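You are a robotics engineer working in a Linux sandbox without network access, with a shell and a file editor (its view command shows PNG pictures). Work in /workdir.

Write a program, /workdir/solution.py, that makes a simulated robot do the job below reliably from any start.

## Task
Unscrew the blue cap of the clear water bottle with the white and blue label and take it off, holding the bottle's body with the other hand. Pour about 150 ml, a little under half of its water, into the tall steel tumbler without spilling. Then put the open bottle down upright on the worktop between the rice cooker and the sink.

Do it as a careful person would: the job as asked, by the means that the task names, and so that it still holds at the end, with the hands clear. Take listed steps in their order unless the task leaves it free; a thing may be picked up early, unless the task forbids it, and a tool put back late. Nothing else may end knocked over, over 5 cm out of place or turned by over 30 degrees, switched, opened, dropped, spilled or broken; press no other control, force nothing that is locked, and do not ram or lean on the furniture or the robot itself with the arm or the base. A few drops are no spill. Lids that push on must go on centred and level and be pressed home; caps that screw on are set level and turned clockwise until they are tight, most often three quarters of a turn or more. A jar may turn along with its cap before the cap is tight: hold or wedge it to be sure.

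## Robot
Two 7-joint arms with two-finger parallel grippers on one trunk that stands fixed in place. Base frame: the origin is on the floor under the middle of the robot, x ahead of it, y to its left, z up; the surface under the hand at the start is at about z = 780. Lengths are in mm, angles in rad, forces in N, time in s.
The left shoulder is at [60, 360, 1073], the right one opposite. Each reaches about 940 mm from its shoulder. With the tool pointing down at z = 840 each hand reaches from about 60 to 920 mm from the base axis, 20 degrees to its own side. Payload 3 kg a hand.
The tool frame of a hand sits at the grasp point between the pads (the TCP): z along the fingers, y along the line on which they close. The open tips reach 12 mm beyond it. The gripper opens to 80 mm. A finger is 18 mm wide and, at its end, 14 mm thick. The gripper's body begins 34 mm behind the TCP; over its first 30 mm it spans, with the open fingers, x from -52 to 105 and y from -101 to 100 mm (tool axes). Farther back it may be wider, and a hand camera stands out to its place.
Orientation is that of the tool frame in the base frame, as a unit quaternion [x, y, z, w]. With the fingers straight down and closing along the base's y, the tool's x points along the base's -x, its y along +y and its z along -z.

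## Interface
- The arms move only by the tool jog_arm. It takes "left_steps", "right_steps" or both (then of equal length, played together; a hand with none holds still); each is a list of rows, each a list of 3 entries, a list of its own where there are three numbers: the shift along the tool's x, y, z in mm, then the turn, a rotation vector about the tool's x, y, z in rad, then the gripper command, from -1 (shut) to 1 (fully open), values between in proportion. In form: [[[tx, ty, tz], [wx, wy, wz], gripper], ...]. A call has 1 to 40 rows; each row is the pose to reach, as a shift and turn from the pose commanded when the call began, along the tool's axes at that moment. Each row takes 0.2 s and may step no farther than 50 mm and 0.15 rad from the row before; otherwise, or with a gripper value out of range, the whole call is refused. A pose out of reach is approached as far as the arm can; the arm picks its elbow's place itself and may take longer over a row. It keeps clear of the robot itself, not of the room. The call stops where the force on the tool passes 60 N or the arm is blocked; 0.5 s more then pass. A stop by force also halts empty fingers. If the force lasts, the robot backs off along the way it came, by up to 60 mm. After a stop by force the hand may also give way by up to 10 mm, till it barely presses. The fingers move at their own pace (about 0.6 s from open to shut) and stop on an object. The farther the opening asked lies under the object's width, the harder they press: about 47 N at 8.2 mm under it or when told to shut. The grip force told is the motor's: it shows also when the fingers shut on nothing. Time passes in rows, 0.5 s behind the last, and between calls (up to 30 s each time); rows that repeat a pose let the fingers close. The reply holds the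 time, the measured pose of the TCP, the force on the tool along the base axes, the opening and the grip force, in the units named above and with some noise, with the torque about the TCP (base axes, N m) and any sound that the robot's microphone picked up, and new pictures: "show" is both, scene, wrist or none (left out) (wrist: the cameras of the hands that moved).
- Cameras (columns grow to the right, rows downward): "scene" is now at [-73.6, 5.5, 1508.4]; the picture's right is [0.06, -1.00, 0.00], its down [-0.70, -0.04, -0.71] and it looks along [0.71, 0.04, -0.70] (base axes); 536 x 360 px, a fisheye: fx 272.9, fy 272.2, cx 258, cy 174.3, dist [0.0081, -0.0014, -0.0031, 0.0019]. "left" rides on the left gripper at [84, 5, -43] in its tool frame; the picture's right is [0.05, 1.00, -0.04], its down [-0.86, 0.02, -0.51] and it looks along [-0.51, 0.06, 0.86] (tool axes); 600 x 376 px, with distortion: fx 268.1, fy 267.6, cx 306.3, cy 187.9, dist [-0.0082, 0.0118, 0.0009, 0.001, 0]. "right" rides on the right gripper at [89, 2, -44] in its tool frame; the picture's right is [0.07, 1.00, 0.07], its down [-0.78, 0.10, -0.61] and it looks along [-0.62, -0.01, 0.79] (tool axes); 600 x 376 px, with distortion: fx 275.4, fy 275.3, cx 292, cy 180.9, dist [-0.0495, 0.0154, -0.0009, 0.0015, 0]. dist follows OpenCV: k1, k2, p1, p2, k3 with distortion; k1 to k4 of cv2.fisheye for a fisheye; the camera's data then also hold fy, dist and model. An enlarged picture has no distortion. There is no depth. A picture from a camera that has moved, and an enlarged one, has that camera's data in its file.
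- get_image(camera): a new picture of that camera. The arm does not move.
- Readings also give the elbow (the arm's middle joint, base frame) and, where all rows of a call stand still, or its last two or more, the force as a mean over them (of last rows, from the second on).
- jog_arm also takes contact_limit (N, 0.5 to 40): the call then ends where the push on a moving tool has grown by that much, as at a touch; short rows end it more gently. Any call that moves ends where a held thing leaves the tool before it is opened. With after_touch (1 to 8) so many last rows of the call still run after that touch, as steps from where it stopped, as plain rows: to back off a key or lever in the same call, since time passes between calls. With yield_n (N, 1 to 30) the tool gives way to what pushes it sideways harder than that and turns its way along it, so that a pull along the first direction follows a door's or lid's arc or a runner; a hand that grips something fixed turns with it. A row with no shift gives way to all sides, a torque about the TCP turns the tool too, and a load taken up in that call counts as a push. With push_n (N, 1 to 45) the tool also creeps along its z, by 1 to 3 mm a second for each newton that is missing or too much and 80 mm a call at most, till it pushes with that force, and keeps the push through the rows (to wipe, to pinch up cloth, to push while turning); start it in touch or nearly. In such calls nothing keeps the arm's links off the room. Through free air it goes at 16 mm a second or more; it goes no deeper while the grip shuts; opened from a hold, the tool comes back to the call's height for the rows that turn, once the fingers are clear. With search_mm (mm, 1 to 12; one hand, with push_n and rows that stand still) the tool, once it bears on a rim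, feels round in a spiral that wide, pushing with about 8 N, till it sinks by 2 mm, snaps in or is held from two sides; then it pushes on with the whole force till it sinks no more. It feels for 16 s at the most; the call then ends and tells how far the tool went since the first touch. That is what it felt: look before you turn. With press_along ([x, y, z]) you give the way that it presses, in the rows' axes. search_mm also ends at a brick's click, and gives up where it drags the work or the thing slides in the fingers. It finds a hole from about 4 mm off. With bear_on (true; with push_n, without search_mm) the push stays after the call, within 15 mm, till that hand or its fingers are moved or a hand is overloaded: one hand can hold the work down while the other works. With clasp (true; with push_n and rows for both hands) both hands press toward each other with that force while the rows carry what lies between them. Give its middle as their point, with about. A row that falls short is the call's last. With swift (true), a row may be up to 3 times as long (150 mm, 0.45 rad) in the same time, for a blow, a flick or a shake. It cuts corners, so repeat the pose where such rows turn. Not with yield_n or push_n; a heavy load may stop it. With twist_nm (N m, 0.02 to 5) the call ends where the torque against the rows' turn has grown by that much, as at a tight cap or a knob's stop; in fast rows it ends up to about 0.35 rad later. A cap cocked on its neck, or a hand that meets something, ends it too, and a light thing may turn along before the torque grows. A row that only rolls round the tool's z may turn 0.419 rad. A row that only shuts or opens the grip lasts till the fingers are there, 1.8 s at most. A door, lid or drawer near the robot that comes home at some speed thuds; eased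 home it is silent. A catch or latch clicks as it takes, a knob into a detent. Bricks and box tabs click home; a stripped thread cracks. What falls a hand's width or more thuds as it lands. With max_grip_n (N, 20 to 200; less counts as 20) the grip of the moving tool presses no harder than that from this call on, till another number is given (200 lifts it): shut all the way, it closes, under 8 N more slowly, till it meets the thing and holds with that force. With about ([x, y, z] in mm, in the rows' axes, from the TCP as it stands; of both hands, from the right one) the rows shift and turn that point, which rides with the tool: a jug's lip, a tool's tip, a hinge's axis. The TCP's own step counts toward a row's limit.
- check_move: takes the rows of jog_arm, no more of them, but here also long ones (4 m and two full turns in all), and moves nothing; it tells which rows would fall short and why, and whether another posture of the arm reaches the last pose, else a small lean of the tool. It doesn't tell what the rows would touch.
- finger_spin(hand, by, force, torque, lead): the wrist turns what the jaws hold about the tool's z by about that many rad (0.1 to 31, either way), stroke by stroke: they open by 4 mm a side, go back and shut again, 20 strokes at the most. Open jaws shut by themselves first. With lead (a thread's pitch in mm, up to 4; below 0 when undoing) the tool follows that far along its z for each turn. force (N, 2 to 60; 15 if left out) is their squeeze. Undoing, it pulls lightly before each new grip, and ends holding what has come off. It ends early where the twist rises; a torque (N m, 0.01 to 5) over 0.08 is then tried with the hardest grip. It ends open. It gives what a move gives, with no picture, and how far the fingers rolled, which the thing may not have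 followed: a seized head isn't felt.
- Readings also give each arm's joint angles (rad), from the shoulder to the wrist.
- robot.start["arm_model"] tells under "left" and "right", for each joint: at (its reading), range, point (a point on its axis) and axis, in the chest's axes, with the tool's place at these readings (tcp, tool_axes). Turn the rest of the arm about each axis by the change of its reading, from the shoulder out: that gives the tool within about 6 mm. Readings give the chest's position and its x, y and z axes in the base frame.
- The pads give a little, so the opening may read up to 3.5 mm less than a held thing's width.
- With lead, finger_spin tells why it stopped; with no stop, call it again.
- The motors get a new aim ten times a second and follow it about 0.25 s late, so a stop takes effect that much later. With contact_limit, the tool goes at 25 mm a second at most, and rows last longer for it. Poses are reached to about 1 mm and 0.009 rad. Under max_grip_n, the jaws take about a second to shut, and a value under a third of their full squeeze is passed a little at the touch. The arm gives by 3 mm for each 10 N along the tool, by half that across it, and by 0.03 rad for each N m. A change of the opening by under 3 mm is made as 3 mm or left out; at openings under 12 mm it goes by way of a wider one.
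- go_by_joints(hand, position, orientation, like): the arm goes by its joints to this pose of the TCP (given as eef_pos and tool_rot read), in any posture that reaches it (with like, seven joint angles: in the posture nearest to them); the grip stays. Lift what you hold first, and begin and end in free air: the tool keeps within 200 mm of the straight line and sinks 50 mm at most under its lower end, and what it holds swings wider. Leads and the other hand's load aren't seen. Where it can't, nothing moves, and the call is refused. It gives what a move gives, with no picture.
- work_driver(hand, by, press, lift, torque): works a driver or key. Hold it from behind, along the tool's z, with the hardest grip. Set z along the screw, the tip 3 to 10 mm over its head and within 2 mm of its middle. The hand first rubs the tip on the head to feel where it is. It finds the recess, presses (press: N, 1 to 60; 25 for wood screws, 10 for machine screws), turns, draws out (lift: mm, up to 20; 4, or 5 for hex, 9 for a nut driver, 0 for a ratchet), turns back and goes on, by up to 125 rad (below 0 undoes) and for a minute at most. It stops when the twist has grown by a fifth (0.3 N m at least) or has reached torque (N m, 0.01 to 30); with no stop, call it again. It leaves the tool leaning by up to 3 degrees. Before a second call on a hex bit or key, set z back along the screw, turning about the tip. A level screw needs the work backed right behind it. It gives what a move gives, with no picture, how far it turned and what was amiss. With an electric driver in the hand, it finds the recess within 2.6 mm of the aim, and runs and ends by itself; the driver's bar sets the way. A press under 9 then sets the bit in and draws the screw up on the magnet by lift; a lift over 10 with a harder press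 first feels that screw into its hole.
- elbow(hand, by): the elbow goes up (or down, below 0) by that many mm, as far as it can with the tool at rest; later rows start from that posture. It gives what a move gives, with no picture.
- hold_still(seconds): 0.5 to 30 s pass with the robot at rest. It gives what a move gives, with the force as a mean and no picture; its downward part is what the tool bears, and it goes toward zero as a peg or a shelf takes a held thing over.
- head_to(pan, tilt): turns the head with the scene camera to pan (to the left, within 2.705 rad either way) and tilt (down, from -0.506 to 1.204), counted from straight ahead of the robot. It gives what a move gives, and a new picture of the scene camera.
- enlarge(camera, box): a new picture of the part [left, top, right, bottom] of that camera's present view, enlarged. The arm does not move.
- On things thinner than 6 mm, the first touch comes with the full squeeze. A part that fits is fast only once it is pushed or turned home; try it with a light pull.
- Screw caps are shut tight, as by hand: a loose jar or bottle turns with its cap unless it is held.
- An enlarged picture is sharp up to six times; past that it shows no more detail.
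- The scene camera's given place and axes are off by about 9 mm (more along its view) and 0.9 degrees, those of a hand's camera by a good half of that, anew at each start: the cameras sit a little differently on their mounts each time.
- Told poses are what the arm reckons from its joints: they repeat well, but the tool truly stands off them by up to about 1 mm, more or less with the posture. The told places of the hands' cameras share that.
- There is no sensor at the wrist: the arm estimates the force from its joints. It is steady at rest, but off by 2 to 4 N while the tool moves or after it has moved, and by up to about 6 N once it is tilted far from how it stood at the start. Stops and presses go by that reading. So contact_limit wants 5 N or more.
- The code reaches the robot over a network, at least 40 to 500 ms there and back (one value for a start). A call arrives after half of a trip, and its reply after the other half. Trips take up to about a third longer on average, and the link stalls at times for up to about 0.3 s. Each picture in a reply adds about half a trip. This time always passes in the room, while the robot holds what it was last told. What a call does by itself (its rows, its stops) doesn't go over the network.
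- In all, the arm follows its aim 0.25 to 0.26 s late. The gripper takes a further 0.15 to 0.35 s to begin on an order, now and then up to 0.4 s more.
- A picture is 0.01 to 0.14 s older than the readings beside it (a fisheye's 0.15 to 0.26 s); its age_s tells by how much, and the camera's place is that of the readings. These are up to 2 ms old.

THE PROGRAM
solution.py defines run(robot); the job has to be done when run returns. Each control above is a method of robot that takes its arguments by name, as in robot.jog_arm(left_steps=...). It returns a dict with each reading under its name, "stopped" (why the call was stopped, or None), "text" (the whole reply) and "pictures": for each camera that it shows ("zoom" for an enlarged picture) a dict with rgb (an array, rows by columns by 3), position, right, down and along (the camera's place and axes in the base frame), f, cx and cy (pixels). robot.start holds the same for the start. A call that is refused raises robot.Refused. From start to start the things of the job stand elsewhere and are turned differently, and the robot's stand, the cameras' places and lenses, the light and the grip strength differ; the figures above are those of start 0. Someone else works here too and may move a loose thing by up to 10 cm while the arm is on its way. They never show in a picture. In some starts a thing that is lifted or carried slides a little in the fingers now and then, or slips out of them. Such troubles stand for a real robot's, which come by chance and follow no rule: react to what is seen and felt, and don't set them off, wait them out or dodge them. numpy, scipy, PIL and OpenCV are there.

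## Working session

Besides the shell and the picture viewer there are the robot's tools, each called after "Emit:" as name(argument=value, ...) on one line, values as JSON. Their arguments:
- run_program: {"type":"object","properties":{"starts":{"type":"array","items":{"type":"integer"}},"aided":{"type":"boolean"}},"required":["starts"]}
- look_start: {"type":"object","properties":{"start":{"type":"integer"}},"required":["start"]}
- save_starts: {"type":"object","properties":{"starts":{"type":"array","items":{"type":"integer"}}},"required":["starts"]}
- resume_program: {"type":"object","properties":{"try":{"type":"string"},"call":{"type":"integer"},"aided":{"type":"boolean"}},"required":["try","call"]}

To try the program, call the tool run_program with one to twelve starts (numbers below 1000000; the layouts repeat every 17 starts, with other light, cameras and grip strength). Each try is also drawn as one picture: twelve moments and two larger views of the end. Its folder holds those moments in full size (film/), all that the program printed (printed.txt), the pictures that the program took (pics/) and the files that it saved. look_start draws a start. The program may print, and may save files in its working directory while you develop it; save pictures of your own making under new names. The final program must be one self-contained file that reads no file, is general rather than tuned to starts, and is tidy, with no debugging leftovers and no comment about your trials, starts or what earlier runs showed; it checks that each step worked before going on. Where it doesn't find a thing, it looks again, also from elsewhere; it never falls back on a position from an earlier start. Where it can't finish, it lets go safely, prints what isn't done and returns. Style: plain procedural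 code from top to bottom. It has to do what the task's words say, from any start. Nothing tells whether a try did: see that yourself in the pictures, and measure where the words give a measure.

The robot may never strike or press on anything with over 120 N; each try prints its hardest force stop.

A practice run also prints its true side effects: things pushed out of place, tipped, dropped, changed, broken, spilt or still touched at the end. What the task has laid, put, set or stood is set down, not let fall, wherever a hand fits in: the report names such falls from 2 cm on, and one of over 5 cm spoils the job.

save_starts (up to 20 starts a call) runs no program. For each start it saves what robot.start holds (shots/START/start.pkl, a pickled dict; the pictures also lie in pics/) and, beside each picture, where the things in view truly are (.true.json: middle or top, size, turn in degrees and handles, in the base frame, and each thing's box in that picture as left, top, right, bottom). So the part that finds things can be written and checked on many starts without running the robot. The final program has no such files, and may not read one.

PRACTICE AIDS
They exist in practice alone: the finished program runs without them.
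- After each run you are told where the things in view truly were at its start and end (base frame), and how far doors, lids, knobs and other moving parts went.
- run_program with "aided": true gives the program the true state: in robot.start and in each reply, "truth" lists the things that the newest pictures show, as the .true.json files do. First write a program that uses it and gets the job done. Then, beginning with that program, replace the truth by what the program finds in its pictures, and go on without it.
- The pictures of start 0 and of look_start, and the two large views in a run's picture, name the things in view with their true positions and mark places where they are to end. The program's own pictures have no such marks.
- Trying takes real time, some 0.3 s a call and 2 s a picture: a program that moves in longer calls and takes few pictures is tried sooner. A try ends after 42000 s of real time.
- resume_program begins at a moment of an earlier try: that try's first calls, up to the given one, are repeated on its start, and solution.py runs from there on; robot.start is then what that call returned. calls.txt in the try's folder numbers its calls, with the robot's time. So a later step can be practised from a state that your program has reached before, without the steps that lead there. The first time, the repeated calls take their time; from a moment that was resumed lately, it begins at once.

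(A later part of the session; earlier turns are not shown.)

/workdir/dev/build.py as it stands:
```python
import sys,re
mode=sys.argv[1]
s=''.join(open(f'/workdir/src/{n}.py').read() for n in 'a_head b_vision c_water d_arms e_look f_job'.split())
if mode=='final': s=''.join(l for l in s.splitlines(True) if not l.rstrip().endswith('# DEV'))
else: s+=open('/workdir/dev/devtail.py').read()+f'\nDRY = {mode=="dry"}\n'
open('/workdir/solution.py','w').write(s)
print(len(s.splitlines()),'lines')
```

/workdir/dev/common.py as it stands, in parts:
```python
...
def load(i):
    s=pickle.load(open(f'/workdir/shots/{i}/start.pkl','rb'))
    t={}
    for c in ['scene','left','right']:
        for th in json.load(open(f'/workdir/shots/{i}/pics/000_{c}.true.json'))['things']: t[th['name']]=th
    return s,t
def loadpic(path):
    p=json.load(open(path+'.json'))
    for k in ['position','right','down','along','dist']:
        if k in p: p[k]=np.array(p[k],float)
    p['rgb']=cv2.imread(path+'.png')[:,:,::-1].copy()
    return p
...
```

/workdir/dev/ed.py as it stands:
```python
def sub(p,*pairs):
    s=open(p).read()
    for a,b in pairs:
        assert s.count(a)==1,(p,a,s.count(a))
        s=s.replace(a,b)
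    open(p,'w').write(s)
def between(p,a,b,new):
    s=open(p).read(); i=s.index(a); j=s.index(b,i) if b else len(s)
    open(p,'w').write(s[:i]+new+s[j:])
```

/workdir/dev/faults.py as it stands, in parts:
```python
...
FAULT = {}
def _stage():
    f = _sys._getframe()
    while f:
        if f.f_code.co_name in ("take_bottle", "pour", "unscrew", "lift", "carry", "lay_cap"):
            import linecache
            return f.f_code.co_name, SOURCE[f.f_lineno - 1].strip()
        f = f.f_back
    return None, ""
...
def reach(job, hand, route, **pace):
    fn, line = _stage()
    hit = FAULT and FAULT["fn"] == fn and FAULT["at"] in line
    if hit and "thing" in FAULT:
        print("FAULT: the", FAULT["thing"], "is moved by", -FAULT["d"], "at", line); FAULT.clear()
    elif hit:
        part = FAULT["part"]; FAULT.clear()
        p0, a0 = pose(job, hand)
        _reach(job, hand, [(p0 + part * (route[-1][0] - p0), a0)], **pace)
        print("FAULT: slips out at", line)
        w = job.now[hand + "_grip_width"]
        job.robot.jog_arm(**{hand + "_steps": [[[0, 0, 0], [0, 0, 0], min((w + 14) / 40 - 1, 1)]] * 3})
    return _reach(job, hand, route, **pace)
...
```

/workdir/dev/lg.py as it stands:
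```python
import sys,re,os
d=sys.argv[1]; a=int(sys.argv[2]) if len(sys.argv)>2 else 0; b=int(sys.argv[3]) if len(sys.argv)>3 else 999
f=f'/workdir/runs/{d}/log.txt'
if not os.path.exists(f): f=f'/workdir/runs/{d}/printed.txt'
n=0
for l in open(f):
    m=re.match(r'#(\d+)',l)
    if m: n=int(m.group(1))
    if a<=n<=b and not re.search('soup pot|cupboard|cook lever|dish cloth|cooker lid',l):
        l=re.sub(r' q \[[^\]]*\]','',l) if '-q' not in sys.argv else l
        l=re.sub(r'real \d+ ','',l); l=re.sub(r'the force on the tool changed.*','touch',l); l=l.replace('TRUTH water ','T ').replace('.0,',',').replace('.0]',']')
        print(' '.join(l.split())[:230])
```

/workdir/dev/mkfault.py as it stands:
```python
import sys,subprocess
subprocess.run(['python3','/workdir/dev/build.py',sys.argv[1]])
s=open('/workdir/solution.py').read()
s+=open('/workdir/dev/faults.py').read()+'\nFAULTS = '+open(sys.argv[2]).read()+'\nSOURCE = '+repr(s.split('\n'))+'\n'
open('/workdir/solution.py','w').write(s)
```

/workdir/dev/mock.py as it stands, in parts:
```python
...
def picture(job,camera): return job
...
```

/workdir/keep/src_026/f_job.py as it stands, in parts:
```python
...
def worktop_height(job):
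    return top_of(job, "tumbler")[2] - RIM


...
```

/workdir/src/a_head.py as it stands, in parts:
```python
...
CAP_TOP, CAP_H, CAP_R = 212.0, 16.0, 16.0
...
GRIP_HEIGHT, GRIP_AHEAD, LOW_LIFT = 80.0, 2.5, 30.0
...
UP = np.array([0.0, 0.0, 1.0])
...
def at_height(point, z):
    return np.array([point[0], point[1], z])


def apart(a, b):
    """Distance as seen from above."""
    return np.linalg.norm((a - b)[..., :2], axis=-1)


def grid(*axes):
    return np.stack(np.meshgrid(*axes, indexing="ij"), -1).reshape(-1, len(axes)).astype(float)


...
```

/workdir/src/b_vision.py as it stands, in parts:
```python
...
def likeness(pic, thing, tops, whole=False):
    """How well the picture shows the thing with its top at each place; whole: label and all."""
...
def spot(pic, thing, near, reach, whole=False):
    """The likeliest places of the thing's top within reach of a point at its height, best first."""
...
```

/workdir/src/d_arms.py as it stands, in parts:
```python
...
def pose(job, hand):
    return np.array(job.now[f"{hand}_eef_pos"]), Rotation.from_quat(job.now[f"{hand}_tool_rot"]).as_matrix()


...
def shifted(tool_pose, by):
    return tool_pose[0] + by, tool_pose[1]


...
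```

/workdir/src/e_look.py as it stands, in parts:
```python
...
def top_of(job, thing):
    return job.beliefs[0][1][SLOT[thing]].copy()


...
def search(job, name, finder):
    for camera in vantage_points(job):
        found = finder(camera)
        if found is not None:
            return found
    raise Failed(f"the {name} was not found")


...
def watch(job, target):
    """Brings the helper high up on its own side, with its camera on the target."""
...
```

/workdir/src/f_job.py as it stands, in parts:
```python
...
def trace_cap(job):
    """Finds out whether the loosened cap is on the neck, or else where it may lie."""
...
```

Emit:
run_program(starts=[17,18,20,22,26,27,29,31,104,127,203,209], aided=true)

```text
start 17: the program ran to its end; ended at 148 s after 128 calls; force stops 0; side effects: none; picture: runs/028_start17/film.png
truly, at the start (base frame, mm): water bottle middle [740.0, -110.0, 884.0], turned -170.0 degrees; steel tumbler middle [877.0, -27.0, 875.0], turned 21.0 degrees; back worktop top [777.0, 165.0, 780.0], turned -97.0 degrees; water bottle cap middle [740.0, -110.0, 984.0], turned -170.0 degrees
truly, at the end (base frame, mm): water bottle middle [739.0, 127.0, 884.0], turned -144.0 degrees; steel tumbler middle [877.0, -27.0, 875.0], turned 21.0 degrees; back worktop top [777.0, 165.0, 780.0], turned -97.0 degrees; water bottle cap middle [715.0, 229.0, 788.0], turned -64.0 degrees; rice cooker cook lever middle [914.0, 550.0, 879.0], slid to -0.0 (shut 0.0, open 16.0)
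truly, parts that move: rice cooker lid turns from 0 (shut) to 95 (open) degrees: -0 at the start, -0 to -0 on the way, -0 at the end; rice cooker cook lever slides from 0 (shut) to 16 (open) mm: -0 at the start, -0 to -0 on the way, -0 at the end
fault {'thing': 'tumbler', 'd': array([ 30., -30.,   0.]), 'fn': 'pour', 'at': '[25, 50]'}
Trouble: the cap slipped out of the fingers.
Done: poured about 150 ml.

fault left: {}

start 18: the program ran to its end; ended at 147 s after 118 calls; force stops 0; side effects: water/cap on the floor; water/cap was dropped, not set down; picture: runs/028_start18/film.png
truly, at the start (base frame, mm): water bottle middle [530.0, 468.0, 878.0], turned 75.0 degrees; steel tumbler middle [612.0, 816.0, 869.0], turned 159.0 degrees; back worktop top [348.0, 723.0, 774.0], turned -46.0 degrees; water bottle cap middle [530.0, 468.0, 978.0], turned 75.0 degrees
truly, at the end (base frame, mm): water bottle middle [337.0, 737.0, 878.0], turned 125.0 degrees; steel tumbler middle [612.0, 816.0, 869.0], turned 159.0 degrees; back worktop top [348.0, 723.0, 774.0], turned -46.0 degrees
truly, parts that move: rice cooker cook lever slides from 0 (shut) to 16 (open) mm: -0 at the start, -0 to -0 on the way, -0 at the end
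fault {'fn': 'unscrew', 'at': 'for way in (20, 75)', 'part': 0.2}
Trouble: the cap slipped out of the fingers.
Done: poured about 150 ml.

fault left: {}

start 20: the program ran to its end; ended at 141 s after 125 calls; force stops 0; side effects: none; picture: runs/028_start20/film.png
truly, at the start (base frame, mm): water bottle middle [768.0, -89.0, 874.0], turned 34.0 degrees; steel tumbler middle [898.0, 68.0, 865.0], turned 32.0 degrees; back worktop top [803.0, 233.0, 770.0], turned -89.0 degrees; water bottle cap middle [768.0, -89.0, 974.0], turned 34.0 degrees
truly, at the end (base frame, mm): water bottle middle [763.0, 232.0, 874.0], turned 42.0 degrees; steel tumbler middle [898.0, 68.0, 865.0], turned 32.0 degrees; back worktop top [803.0, 233.0, 770.0], turned -89.0 degrees; water bottle cap middle [773.0, -100.0, 778.0], turned -96.0 degrees
truly, parts that move: rice cooker cook lever slides from 0 (shut) to 16 (open) mm: -0 at the start, -0 to -0 on the way, -0 at the end; sink cupboard left door turns from 0 (shut) to 100 (open) degrees: 0 at the start, 0 to 0 on the way, 0 at the end
fault {'thing': 'cap', 'd': array([-70.,  60.,   0.]), 'fn': 'take_bottle', 'at': '[high, near]'}
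Done: poured about 150 ml.

fault left: {}

start 22: the program ran to its end; ended at 149 s after 129 calls; force stops 0; side effects: none; picture: runs/028_start22/film.png
truly, at the start (base frame, mm): water bottle middle [693.0, -13.0, 889.0], turned 149.0 degrees; steel tumbler middle [916.0, 128.0, 880.0], turned -145.0 degrees; back worktop top [741.0, 254.0, 785.0], turned -94.0 degrees; water bottle cap middle [693.0, -13.0, 988.0], turned 149.0 degrees
truly, at the end (base frame, mm): water bottle middle [697.0, 266.0, 889.0], turned 161.0 degrees; steel tumbler middle [916.0, 128.0, 880.0], turned -145.0 degrees; back worktop top [741.0, 254.0, 785.0], turned -94.0 degrees; water bottle cap middle [675.0, -99.0, 793.0], turned 22.0 degrees
truly, parts that move: rice cooker cook lever slides from 0 (shut) to 16 (open) mm: -0 at the start, -0 to -0 on the way, -0 at the end; sink cupboard left door turns from 0 (shut) to 100 (open) degrees: 0 at the start, 0 to 0 on the way, 0 at the end
fault {'thing': 'cap', 'd': array([-10.,  95.,   0.]), 'fn': 'take_bottle', 'at': '[before])'}
Done: poured about 150 ml.

fault left: {}

start 26: the program ran to its end; ended at 192 s after 119 calls; force stops 0; side effects: none; picture: runs/028_start26/film.png
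truly, at the start (base frame, mm): water bottle middle [703.0, 20.0, 884.0], turned -8.0 degrees; steel tumbler middle [957.0, 94.0, 875.0], turned -84.0 degrees; back worktop top [738.0, 317.0, 780.0], turned -91.0 degrees; water bottle cap middle [703.0, 20.0, 984.0], turned -8.0 degrees
truly, at the end (base frame, mm): water bottle middle [699.0, 347.0, 884.0], turned 10.0 degrees; steel tumbler middle [957.0, 94.0, 875.0], turned -84.0 degrees; back worktop top [738.0, 317.0, 780.0], turned -91.0 degrees; water bottle cap middle [692.0, -18.0, 788.0], turned -141.0 degrees
truly, parts that move: rice cooker cook lever slides from 0 (shut) to 16 (open) mm: -0 at the start, -0 to -0 on the way, -0 at the end; sink cupboard left door turns from 0 (shut) to 100 (open) degrees: 0 at the start, 0 to 0 on the way, 0 at the end
fault {'thing': 'tumbler', 'd': array([-30.,  90.,   0.]), 'fn': 'pour', 'at': '[raised] + poses'}
Done: poured about 150 ml.

fault left: {}

start 27: the program ran to its end; ended at 194 s after 212 calls; force stops 0; side effects: none; picture: runs/028_start27/film.png
truly, at the start (base frame, mm): water bottle middle [664.0, -36.0, 879.0], turned 157.0 degrees; steel tumbler middle [779.0, 158.0, 870.0], turned 164.0 degrees; back worktop top [719.0, 246.0, 775.0], turned -90.0 degrees; water bottle cap middle [664.0, -36.0, 978.0], turned 157.0 degrees
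truly, at the end (base frame, mm): water bottle middle [683.0, 279.0, 879.0], turned 170.0 degrees; steel tumbler middle [779.0, 158.0, 870.0], turned 164.0 degrees; back worktop top [719.0, 246.0, 775.0], turned -90.0 degrees; water bottle cap middle [683.0, 279.0, 982.0], turned -110.0 degrees
truly, parts that move: rice cooker cook lever slides from 0 (shut) to 16 (open) mm: -0 at the start, -0 to -0 on the way, -0 at the end
fault {'fn': 'unscrew', 'at': 'for way in (20, 75)', 'part': 0.25}
Trouble: the cap slipped out of the fingers.
Trouble: the open bottle was not found.
Trouble: the open bottle was not found.
Trouble: the open bottle was not found.
Trouble: the open bottle was not found.
Trouble: the open bottle was not found.
Not done: the bottle does not stand between the rice cooker and the sink.

fault left: {}

start 29: the program ran to its end; ended at 177 s after 148 calls; force stops 0; side effects: none; picture: runs/028_start29/film.png
truly, at the start (base frame, mm): water bottle middle [707.0, 43.0, 889.0], turned -2.0 degrees; steel tumbler middle [836.0, 317.0, 881.0], turned 162.0 degrees; back worktop top [700.0, 346.0, 786.0], turned -83.0 degrees; water bottle cap middle [707.0, 43.0, 989.0], turned -2.0 degrees
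truly, at the end (base frame, mm): water bottle middle [665.0, 344.0, 889.0], turned 18.0 degrees; steel tumbler middle [836.0, 317.0, 881.0], turned 162.0 degrees; back worktop top [700.0, 346.0, 786.0], turned -83.0 degrees; water bottle cap middle [706.0, 19.0, 793.0], turned -122.0 degrees
truly, parts that move: rice cooker cook lever slides from 0 (shut) to 16 (open) mm: -0 at the start, -0 to -0 on the way, -0 at the end; sink cupboard left door turns from 0 (shut) to 100 (open) degrees: 0 at the start, 0 to 0 on the way, 0 at the end
fault {'fn': 'lift', 'at': 'LOW_LIFT', 'part': 0.8}
Trouble: the bottle slid in the fingers.
Done: poured about 150 ml.

fault left: {}

start 31: the program ran to its end; ended at 133 s after 112 calls; force stops 0; side effects: none; picture: runs/028_start31/film.png
truly, at the start (base frame, mm): water bottle middle [626.0, 9.0, 879.0], turned -99.0 degrees; steel tumbler middle [830.0, 145.0, 870.0], turned -110.0 degrees; back worktop top [687.0, 299.0, 775.0], turned -85.0 degrees; water bottle cap middle [626.0, 9.0, 979.0], turned -99.0 degrees
truly, at the end (base frame, mm): water bottle middle [647.0, 331.0, 879.0], turned -76.0 degrees; steel tumbler middle [830.0, 145.0, 870.0], turned -110.0 degrees; back worktop top [687.0, 299.0, 775.0], turned -85.0 degrees; water bottle cap middle [680.0, -27.0, 783.0], turned 128.0 degrees
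truly, parts that move: rice cooker cook lever slides from 0 (shut) to 16 (open) mm: -0 at the start, -0 to -0 on the way, -0 at the end; sink cupboard left door turns from 0 (shut) to 100 (open) degrees: 0 at the start, 0 to 0 on the way, 0 at the end
fault {}
Done: poured about 150 ml.

fault left: {}

start 104: the program ran to its end; ended at 157 s after 114 calls; force stops 0; side effects: none; picture: runs/028_start104/film.png
truly, at the start (base frame, mm): water bottle middle [700.0, -249.0, 890.0], turned 65.0 degrees; steel tumbler middle [925.0, -148.0, 881.0], turned -35.0 degrees; back worktop top [893.0, -40.0, 786.0], turned -128.0 degrees; water bottle cap middle [700.0, -249.0, 990.0], turned 65.0 degrees
truly, at the end (base frame, mm): water bottle middle [873.0, -6.0, 890.0], turned 94.0 degrees; steel tumbler middle [925.0, -148.0, 881.0], turned -35.0 degrees; back worktop top [893.0, -40.0, 786.0], turned -128.0 degrees; water bottle cap middle [780.0, 16.0, 794.0], turned 45.0 degrees
truly, parts that move: corner cupboard door turns from 0 (shut) to 100 (open) degrees: 0 at the start, 0 to 0 on the way, 0 at the end; rice cooker cook lever slides from 0 (shut) to 16 (open) mm: -0 at the start, -0 to -0 on the way, -0 at the end
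fault {}
Done: poured about 150 ml.

fault left: {}

start 127: the program ran to its end; ended at 148 s after 113 calls; force stops 0; side effects: none; picture: runs/028_start127/film.png
truly, at the start (base frame, mm): water bottle middle [715.0, -2.0, 876.0], turned 175.0 degrees; steel tumbler middle [829.0, 181.0, 867.0], turned -39.0 degrees; back worktop top [722.0, 300.0, 772.0], turned -86.0 degrees; water bottle cap middle [715.0, -2.0, 975.0], turned 175.0 degrees
truly, at the end (base frame, mm): water bottle middle [688.0, 327.0, 876.0], turned -164.0 degrees; steel tumbler middle [829.0, 181.0, 867.0], turned -39.0 degrees; back worktop top [722.0, 300.0, 772.0], turned -86.0 degrees; water bottle cap middle [704.0, 11.0, 780.0], turned 51.0 degrees
truly, parts that move: rice cooker cook lever slides from 0 (shut) to 16 (open) mm: -0 at the start, -0 to -0 on the way, -0 at the end; sink cupboard left door turns from 0 (shut) to 100 (open) degrees: 0 at the start, 0 to 0 on the way, 0 at the end
fault {}
Done: poured about 150 ml.

fault left: {}

start 203: the program ran to its end; ended at 176 s after 112 calls; force stops 0; side effects: none; picture: runs/028_start203/film.png
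truly, at the start (base frame, mm): water bottle middle [693.0, -85.0, 880.0], turned -155.0 degrees; steel tumbler middle [972.0, 137.0, 871.0], turned 13.0 degrees; back worktop top [740.0, 214.0, 776.0], turned -92.0 degrees; water bottle cap middle [693.0, -85.0, 979.0], turned -155.0 degrees
truly, at the end (base frame, mm): water bottle middle [705.0, 230.0, 880.0], turned -142.0 degrees; steel tumbler middle [972.0, 137.0, 871.0], turned 13.0 degrees; back worktop top [740.0, 214.0, 776.0], turned -92.0 degrees; water bottle cap middle [693.0, -110.0, 784.0], turned 73.0 degrees
truly, parts that move: rice cooker cook lever slides from 0 (shut) to 16 (open) mm: -0 at the start, -0 to -0 on the way, -0 at the end; sink cupboard left door turns from 0 (shut) to 100 (open) degrees: 0 at the start, 0 to 0 on the way, 0 at the end
fault {}
Done: poured about 150 ml.

fault left: {}

start 209: the program ran to its end; ended at 154 s after 112 calls; force stops 0; side effects: none; picture: runs/028_start209/film.png
truly, at the start (base frame, mm): water bottle middle [693.0, -13.0, 889.0], turned 149.0 degrees; steel tumbler middle [916.0, 128.0, 880.0], turned -145.0 degrees; back worktop top [741.0, 254.0, 785.0], turned -94.0 degrees; water bottle cap middle [693.0, -13.0, 988.0], turned 149.0 degrees
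truly, at the end (base frame, mm): water bottle middle [709.0, 291.0, 889.0], turned 164.0 degrees; steel tumbler middle [916.0, 128.0, 880.0], turned -145.0 degrees; back worktop top [741.0, 254.0, 785.0], turned -94.0 degrees; water bottle cap middle [676.0, -72.0, 793.0], turned 15.0 degrees
truly, parts that move: rice cooker cook lever slides from 0 (shut) to 16 (open) mm: -0 at the start, -0 to -0 on the way, -0 at the end; sink cupboard left door turns from 0 (shut) to 100 (open) degrees: 0 at the start, 0 to 0 on the way, 0 at the end
fault {}
Done: poured about 150 ml.

fault left: {}
```

```bash
cd /workdir && cp keep/sol_final_026.py solution.py; grep -c "leant" runs/028*/log.txt | paste -sd' '; for s in 27 18 17; do echo ==== $s; n=$(grep -B6 "Trouble" runs/028_start$s/log.txt | grep -o "^#[0-9]*" | head -1 | tr -d '#'); python3 dev/lg.py 028_start$s $((n-2)) $((n+13)) | grep -v "T bottle \[" | cut -c1-170; done
```

```text
runs/028_start104/log.txt:0 runs/028_start127/log.txt:0 runs/028_start17/log.txt:0 runs/028_start18/log.txt:0 runs/028_start20/log.txt:0 runs/028_start203/log.txt:0 runs/028_start209/log.txt:0 runs/028_start22/log.txt:0 runs/028_start26/log.txt:0 runs/028_start27/log.txt:0 runs/028_start29/log.txt:0 runs/028_start31/log.txt:0
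==== 27
#57 jog_arm right rows 5 t=35.2 [663.9, -36.7, 984.3] F [0.5, -1.9, 0.8] w 51.9 0.0
#58 finger_spin right rows 0 t=60.3 [664.8, -36.6, 993.5] F [-0.8, -1.3, -0.8] w 31.6 21.6 ['fingers rolled: -7.679', 'strokes: 3', 'stopped: it has come off its thread a
T bottle cap [664, -37, 987] tilt 0 yaw -123.0
#59 jog_arm right rows 2 t=61.8 [664.5, -36.5, 1012.9] F [0.3, -0.3, -0.6] w 31.6 22.6
T bottle cap [663, -37, 1007] tilt 0 yaw -123.0
FAULT: slips out at reach(job, hand, [shifted(pose(job, hand), way * axis) for way in (20, 75)], step=15, max_grip_n=CAP_GRIP_N)
#60 jog_arm right rows 3 t=63.3 [664.5, -36.5, 1012.9] F [0.4, -0.3, -0.5] w 45.5 0.0
T bottle cap [663, -37, 982] tilt 0 yaw -123.0
#61 jog_arm right rows 5 t=67.1 [664.8, -36.8, 1068.3] F [0, -1.5, -0.7] w 0.0 29.2
Trouble: the cap slipped out of the fingers.
#62 jog_arm right rows 2 t=68.6 [664.8, -36.8, 1068.5] F [0, -1.5, -0.7] w 80.0 0.0
#63 jog_arm right rows 5 t=70.2 [664.9, -37, 1143.2] F [0.1, -1.1, -0.9] w 80.0 0.1
choose watch [ 0.4 180. ] ease 0.36 best 0.37
#66 jog_arm right rows 23 t=75.6 [564, -314.6, 1171.4] F [0, 0.5, -0.8] w 80.0 0.1
look right cap guess [ 1. 4. -4.] fit None
look right cap not seen
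look scene cap not seen
taken []
choose watch [ 0.55 110. ] ease 0.50 best 0.50
#71 jog_arm right rows 5 t=78.6 [726.9, -308.1, 1172.2] F [-1.4, -2.4, 0] w 80.0 0.1
look right tumbler guess [-7. -1. -1.] fit [ 0.5 6.5 -2.9]
-> err [-0.8 1.1 -0.7] sd [1.1 0.8 0.9]
==== 18
#71 finger_spin right rows 0 t=84.9 [650.9, 176.6, 991.7] F [1.8, -1, 1.7] w 31.5 23.7 ['fingers rolled: -7.33', 'strokes: 3', 'stopped: it has come off its thread and is
T bottle cap [651, 177, 984] tilt 16 yaw 76.0
#72 jog_arm right rows 2 t=86.5 [651, 172.8, 1006.6] F [0.7, 0.4, 1.2] w 31.5 23.5
T bottle cap [651, 173, 999] tilt 16 yaw 76.0
FAULT: slips out at reach(job, hand, [shifted(pose(job, hand), way * axis) for way in (20, 75)], step=15, max_grip_n=CAP_GRIP_N)
#73 jog_arm right rows 3 t=88.1 [651.1, 172.8, 1006.5] F [0.7, 0.3, 1.3] w 45.5 0.1 ['heard: thud, thud, thud']
#74 jog_arm right rows 5 t=90.0 [653.4, 157.1, 1064.6] F [0, -0.3, 1.4] w 10.6 0.0
Trouble: the cap slipped out of the fingers.
#75 jog_arm right rows 2 t=91.6 [654, 156.5, 1064] F [-0.4, -0.6, 2.2] w 80.0 0.0
#76 jog_arm right rows 6 t=93.6 [655.1, 138, 1137.3] F [0, 0.4, 1.2] w 80.0 0.1
choose watch [ 0.4 110. ] ease 0.50 best 0.50
#79 jog_arm right rows 18 t=98.4 [691.9, -138, 1175.6] F [-0.1, -0.6, 1.5] w 80.0 0.1
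look right cap not seen
look scene cap not seen
taken []
choose watch [ 0.4 250. ] ease 0.50 best 0.50
#83 jog_arm right rows 7 t=102.1 [453.8, -6.8, 1174.8] F [1.4, -0.8, 1.8] w 80.0 0.0
look right tumbler guess [-2. -3. -1.] fit [ 3. 18.6 -3.7]
-> err [ 0.3 1.8 -0.8] sd [1.4 1.7 0.9]
#86 jog_arm left rows 5 t=104.2 [640.5, 233.7, 889.5] F [0.9, 0.7, -1.6] w 60.0 37.5
==== 17
#69 jog_arm left rows 6 t=84.4 [661.2, -108.7, 1073.6] F [0.4, -1.8, -0.3] w 31.6 22.1
T bottle cap [662, -108, 1067] tilt 1 yaw -116.0
#70 jog_arm left rows 5 t=86.2 [661, -108.5, 1074.7] F [0.6, -0.5, 0.8] w 31.6 22.8
T bottle cap [661, -108, 1068] tilt 0 yaw 145.0
choose set the cap down [150. 0.45 0. 0. ] ease 0.50 best 0.50
#71 jog_arm left rows 21 t=90.4 [744.5, 164.6, 876.6] F [0.3, -0.8, 0.7] w 20.4 0.0 ['heard: thud', 'stopped in row 18 (left hand): the held thing left the tool; the comm
T bottle cap [715, 229, 789] tilt 177 yaw -64.0
Trouble: the cap slipped out of the fingers.
#72 jog_arm left rows 2 t=92.2 [744.6, 164.3, 876.6] F [-0.4, -1.8, -0.4] w 80.0 0.1
T bottle cap [715, 229, 788] tilt 180 yaw -64.0
#73 jog_arm left rows 6 t=94.0 [745, 165.6, 950.9] F [0.3, -1.5, 0.5] w 80.0 0.1
choose watch [ 0.4 110. ] ease 0.50 best 0.50
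#76 jog_arm left rows 11 t=96.9 [689.4, 194.3, 1184.7] F [-0.9, -1.5, -0.3] w 80.0 0.1
look left cap guess [-145. -246. 197.] fit None
look left cap not seen
look scene cap not seen
taken [[723, 236, 796], [719, 234, 796]]
choose watch [ 0.4 110. ] ease 0.50 best 0.50
#81 jog_arm left rows 5 t=99.1 [729, 321.3, 1184.3] F [0.1, -2.8, 0.8] w 80.0 0.0
look left tumbler guess [5. 8. 0.] fit [-0.4 -0.4 0.7]
-> err [ 29.5 -30. 0.4] sd [0.9 0.6 0.8]
#84 jog_arm right rows 3 t=100.5 [659.1, -106.7, 889.6] F [1.6, 1.7, -2.6] w 60.6 34.4
```

```bash
cd /workdir && cat dev/common.py | head -30; ls runs/028_start27/pics | sed -n 100,112p; python3 - <<'E'
import json
print({k:(v if len(str(v))<80 else '...') for k,v in json.load(open(sorted(__import__('glob').glob('/workdir/runs/028_start27/pics/*_right.json'))[8])).items()})
E
```

```text
import pickle, json, numpy as np, cv2
def load(i):
    s=pickle.load(open(f'/workdir/shots/{i}/start.pkl','rb'))
    t={}
    for c in ['scene','left','right']:
        for th in json.load(open(f'/workdir/shots/{i}/pics/000_{c}.true.json'))['things']: t[th['name']]=th
    return s,t
def loadpic(path):
    p=json.load(open(path+'.json'))
    for k in ['position','right','down','along','dist']:
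        if k in p: p[k]=np.array(p[k],float)
    p['rgb']=cv2.imread(path+'.png')[:,:,::-1].copy()
    return p
def project(p,X):
    d=np.asarray(X,float)-p['position']; x,y,z=d@p['right'],d@p['down'],d@p['along']
    k=p.get('dist'); fy=p.get('fy',p['f'])
    if p.get('model')=='fisheye':
        r=np.hypot(x,y)+1e-9; th=np.arctan2(r,z); t2=th*th
        s=th*(1+t2*(k[0]+t2*(k[1]+t2*(k[2]+t2*k[3]))))/r
        a,b=x*s,y*s
    else:
        z=np.maximum(z,1e-3); a,b=x/z,y/z
        if k is not None:
            r2=np.minimum(a*a+b*b,4); g=1+r2*(k[0]+r2*(k[1]+r2*k[4]))
            a,b=a*g+2*k[2]*a*b+k[3]*(r2+2*a*a), b*g+k[2]*(r2+2*b*b)+2*k[3]*a*b
    return np.stack([p['cx']+p['f']*a,p['cy']+fy*b],-1)
def wframe(t):
    w=t['back worktop']; a=np.radians(w['yaw']+90)
    return np.array(w['top'],float),np.array([[np.cos(a),-np.sin(a),0],[np.sin(a),np.cos(a),0],[0,0,1]])
076_zoom.png
077_scene.json
077_scene.png
078_right.json
078_right.png
080_right.json
080_right.png
081_zoom.json
081_zoom.png
085_left.json
085_left.png
089_left.json
089_left.png
{'position': [709.1, 42.3, 1189.5], 'right': [0.8621, -0.5063, -0.0191], 'down': [-0.4208, -0.7365, 0.5298], 'along': [-0.2823, -0.4486, -0.848], 'f': 285.5, 'cx': 297.2, 'cy': 176.7, 'fy': 285.7, 'dist': [-0.0276, 0.0188, 0.0007, -0.0003, 0], 'model': 'radial', 'age_s': 0.09}
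```

```bash
cd /workdir && cat > /tmp/t.py <<'E'
import sys,glob,re,json; sys.path.insert(0,'/workdir/dev')
from common import loadpic
exec(''.join(open(f'/workdir/src/{n}.py').read() for n in 'a_head b_vision'.split()))
res={True:[],False:[]}
for d in sorted(glob.glob('runs/02[78]_*')+glob.glob('runs/018_*')):
    for f in sorted(glob.glob(d+'/pics/*.true.json')):
        if 'zoom' in f or 'scene' in f: continue
        T={t['name']:t for t in json.load(open(f))['things']}
        if 'water bottle' not in T or T['water bottle'].get('tilt',0)>3: continue
        b=np.array(T['water bottle']['centre'])+108*UP
        pic=loadpic(f[:-10])
        if b[2]>1010 or pic['position'][2]<1150 or pic['position'][2]>1260: continue
        on='water bottle cap' in T and np.linalg.norm(np.array(T['water bottle cap']['centre'])-b)<12
        if not on and 'water bottle cap' in T and apart(np.array(T['water bottle cap']['centre']),b)<30: continue
        st=np.arange(-20,21,2); s=likeness(pic,'cap',b+grid(st,st,[0 if on else 4])).max()
        if s>-1: res[bool(on)].append((round(float(s),2),f[5:-10]))
for k in res: v=sorted(res[k]); print(k,len(v),v[:6],v[-4:])
E
ls runs/028_start27/pics/*.true.json 2>/dev/null | wc -l; python3 /tmp/t.py
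```

```text
0
True 0 [] []
False 0 [] []
```

```bash
cd /workdir && cat > /tmp/t.py <<'E'
import sys,glob,re,json; sys.path.insert(0,'/workdir/dev')
from common import loadpic
exec(''.join(open(f'/workdir/src/{n}.py').read() for n in 'a_head b_vision'.split()))
res={True:[],False:[]}
for d in sorted(glob.glob('runs/02[78]_*')+glob.glob('runs/018_*')):
    L=open(d+'/log.txt').read().split('\n'); last=0
    for i,l in enumerate(L):
        m=re.search(r'TRUTH water bottle \[(.*?)\] tilt (\d+)',l)
        if m: b=np.array(eval(m.group(1)))+108*UP; tilt=int(m.group(2))
        m=re.search(r'TRUTH water bottle cap \[(.*?)\]',l)
        if m: c=np.array(eval(m.group(1)))
        if 'choose watch' in l and tilt<3:
            m=re.search(r'#(\d+) jog_arm (\w+) .*?\[(.*?)\]',L[i+1]); n,h,p=int(m.group(1)),m.group(2),np.array(eval(m.group(3)))
            for f in sorted(glob.glob(f'{d}/pics/*_{h}.json')):
                k=int(f.split('/')[-1][:3])
                if k>=n and abs(np.linalg.norm(np.array(json.load(open(f))['position'])-p)-97)<14:
                    if k>n*1.2+6: break
                    on=np.linalg.norm(c-b)<12
                    st=np.arange(-20,21,2); s=likeness(loadpic(f[:-5]),'cap',b+grid(st,st,[4])).max()
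                    res[bool(on)].append((round(float(s),2),f[5:-5])); break
for k in res: v=sorted(res[k]); print(k,len(v),v[:5],v[-4:])
E
python3 /tmp/t.py
```

```text
True 46 [(0.39, '018_start103/pics/039_right'), (0.39, '028_start18/pics/043_right'), (0.4, '027_start19/pics/034_left'), (0.41, '028_start104/pics/038_left'), (0.42, '018_start104/pics/035_left')] [(0.6, '018_start127/pics/036_right'), (0.61, '027_start25/pics/036_right'), (0.62, '027_start20/pics/037_right'), (0.63, '028_start20/pics/039_right')]
False 48 [(-0.04, '018_start123/pics/089_right'), (-0.03, '027_start26/pics/147_right'), (-0.03, '027_start26/pics/147_right'), (-0.03, '028_start26/pics/095_right'), (-0.02, '018_start126/pics/088_right')] [(0.05, '027_start17/pics/087_left'), (0.05, '027_start20/pics/126_right'), (0.06, '027_start20/pics/099_right'), (0.06, '028_start104/pics/092_left')]
```

```bash
cd /workdir && python3 - <<'E'
import sys; sys.path.insert(0,'dev')
from ed import *
between('src/f_job.py','def trace_cap','def blue_at_fingers','''def trace_cap(job):
    """Finds out whether the loosened cap is on the neck, or else where it may lie."""
    below = at_height(pose(job, job.helper)[0], worktop_height(job) + CAP_H)
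    pics = [picture(job, "scene"), picture(job, job.helper)]
    watch(job, top_of(job, "cap"))
    pics.append(picture(job, job.helper))
    job.cap_loose = False
    job.mark = "cap" if spot(pics[-1], "cap", top_of(job, "cap") + 4 * UP, 20) else "ring"
    if job.mark == "ring":
        job.taken += [place for pic in pics for place in spot(pic, "cap", below, 290)]


''')
import re,glob,numpy as np
for f in sorted(glob.glob('runs/028*/log.txt')):
    L=open(f).read().split('\n'); a=b=u=None; miss=0
    for i,l in enumerate(L):
        m=re.search(r'-> err \[(.*?)\] sd \[(.*?)\]',l)
        if m:
            e=np.array(m.group(1).split(),float); sd=np.array(m.group(2).split(),float)
            if 'tumbler' in L[i-1]: t=(e,sd)
            else: c=(e,sd)
        if '   held' in l and a is None: a=c
        if 'finger_spin' in l and u is None: u=c
        if 'tilts' in l and b is None: b=t
    i=[k for k,l in enumerate(L) if 'choose view' in l][0]; j=[k for k,l in enumerate(L) if 'swing_in' in l][0]
    print(f[5:-8],'grip',a[0],a[1][2],'unscrew',u[0],' pour',b[0],b[1][2],'views seen',sum('cap guess' in l and 'None' not in l for l in L[i:j]),sum('tumbler guess' in l and 'None' not in l for l in L[i:j]),[l.split('[')[-1][:40] for l in L[i:j] if 'stopped' in l])
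E
python3 dev/lg.py 028_start29 60 80 | grep -v "look\|-> err\|bottle cap" | cut -c1-150
```

```text
028_start104 grip [ 0.4 -0.  -0.8] 0.8 unscrew [-0.4  0.4  0.3]  pour [ 0.2  0.8 -0.8] 0.9 views seen 3 1 []
028_start127 grip [0.6 0.9 0.3] 0.8 unscrew [0.1 0.9 1.5]  pour [ 0.5  0.3 -0.5] 0.9 views seen 3 1 []
028_start17 grip [0.2 0.1 0. ] 0.7 unscrew [-0.1 -0.2 -0. ]  pour [ 0.1 -0.5  0.5] 0.7 views seen 3 3 []
028_start18 grip [-0.5 -0.2 -0.6] 0.8 unscrew [-0.3 -2.2  1.5]  pour [ 0.1  1.1 -0.8] 0.9 views seen 3 2 []
028_start20 grip [ 0.8  0.  -0.3] 0.8 unscrew [ 0.4 -0.6  0.4]  pour [ 0.4 -0.1  0.1] 0.8 views seen 3 2 []
028_start203 grip [-0.8 -0.6  0.2] 0.8 unscrew [ 0.1 -0.3 -0.8]  pour [-0.7 -1.9 -0.7] 0.9 views seen 3 0 []
028_start209 grip [ 0.9  0.3 -0.5] 0.7 unscrew [ 0.5  0.8 -0.6]  pour [ 1.3  0.9 -1.2] 0.9 views seen 3 2 []
028_start22 grip [ 0.7 -0.1 -0.3] 0.7 unscrew [-0.1 -0.8  0.3]  pour [-0.2 -0.4 -0.6] 0.8 views seen 3 1 []
028_start26 grip [-0.2 -0.4 -0.6] 0.8 unscrew [0.5 0.7 0.2]  pour [ 2.   0.  -0.5] 0.9 views seen 3 0 []
028_start27 grip [-0.1 -0.4  0.1] 0.8 unscrew [ 0.7  0.4 -0.6]  pour [-0.5  0.9 -0.6] 0.9 views seen 3 1 []
028_start29 grip [ 0.5 -0.1  0.4] 0.8 unscrew [0.  0.3 0.2]  pour [-0.1  0.9 -0.3] 0.9 views seen 3 0 []
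028_start31 grip [ 0.6  1.8 -0.1] 0.7 unscrew [ 0.1 -0.4  0.8]  pour [-0.5  1.7  0.3] 0.8 views seen 3 2 []
#60 jog_arm right rows 10 t=70.4 [706.2, 43.3, 1078.9] F [-0.6, 0.3, -2] w 31.7 24.6
choose set the cap down [150. 0.69 0. 0. ] ease -1.00 best -1.00
#61 jog_arm left rows 3 t=71.8 [704.2, 41.6, 890.2] F [-0.4, 0.3, -6.1] w 57.8 40.5
T bottle [707, 43, 914] tilt 0 yaw -1.0
FAULT: slips out at reach(job, job.holder, [carrying(job, foot + LOW_LIFT * UP, heading)], step=12, swing=0.06)
#62 jog_arm left rows 3 t=73.4 [704.3, 41.7, 890] F [-0.7, 0.2, -0.6] w 71.8 0.1
T bottle [707, 43, 889] tilt 0 yaw -1.0
#63 jog_arm left rows 1 t=75.0 [705, 42.5, 894.9] F [0.7, 1.2, -4.4] w 57.8 40.6
T bottle [706, 43, 892] tilt 0 yaw -1.0
#64 hold_still left rows 0 t=76.6 [705.1, 42.6, 895] F [0.6, 1, -4.4] w 57.8 40.7
water_line [-10.3 5.3 128.8] 0.001 [ -1.4 -0.3 103.4] 0.035
gauge [-107. 0.6 1.2] seat [ 0. 0. -0.3] level 130.1 poured 0
#66 hold_still left rows 0 t=78.7 [705.1, 42.6, 895] F [0.6, 1.3, -4.4] w 57.8 40.6
water_line [ 10.4 1.8 104.1] 0.0 [ -0.4 0.7 130.2] 0.035
gauge [-106.9 0.9 1.3] seat [ 0. 0. -0.5] level 130.1 poured 0
#68 jog_arm left rows 7 t=80.7 [706.6, 42.3, 892.2] F [-0.7, 0.3, -1.2] w 57.8 40.5 ["stopped in row 5 (left hand): touch
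T bottle [708, 43, 890] tilt 0 yaw -1.0
choose watch [ 0.4 110. ] ease 0.50 best 0.50
#69 jog_arm right rows 8 t=83.0 [703.8, -258, 1183.4] F [-0.2, 0.1, -1.7] w 31.7 24.6
T bottle [707, 43, 890] tilt 0 yaw -1.0
#70 jog_arm left rows 15 t=88.4 [705.9, 42.4, 892.3] F [0.7, 1.1, -0.6] w 79.7 0.1
T bottle [707, 43, 889] tilt 0 yaw -1.0
water_line [ 11.2 3.9 108.1] 0.0 [ 0.5 0.8 131.8] 0.039
#72 jog_arm left rows 2 t=89.9 [696.3, 39.4, 892] F [0.6, 3, -1.1] w 79.7 0.1
water_line [ 14.2 7.1 111.1] 0.0 [ 5.2 2.5 131.6] 0.045
#74 jog_arm left rows 5 t=92.1 [633.8, 20.5, 892.2] F [0.2, -0.1, -0.6] w 79.7 0.1
#75 jog_arm left rows 5 t=93.7 [578.6, 2.7, 1045.1] F [0.6, 2.1, -0.3] w 79.7 0.2
Trouble: the bottle slid in the fingers.
choose watch [ 0.4 110. ] ease 0.50 best 0.50
#78 jog_arm right rows 1 t=95.0 [704.5, -257.5, 1183.1] F [-1.2, -0.8, -1.4] w 31.7 24.4
choose grip the bottle [0.] ease 0.50 best 0.50
```

```bash
cd /workdir && python3 - <<'E'
import sys; sys.path.insert(0,'dev')
from ed import *
sub('dev/faults.py',('"lay_cap"):','"lay_cap", "set_down"):'),('FAULT["at"] in line\n','FAULT["at"] in line and pose(job, hand)[0][2] > FAULT.get("z", 0)\n'))
E
cat > dev/f1.txt <<'E'
{27: dict(fn="unscrew", at="for way in (20, 75)", part=0.25),
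 30: dict(fn="set_down", at="shifted(down, LOW_LIFT", part=0.93, z=1000)}
E
python3 dev/mock.py | grep -c FAILED; python3 dev/mkfault.py wet dev/f1.txt
```

```text
0
1263 lines
```

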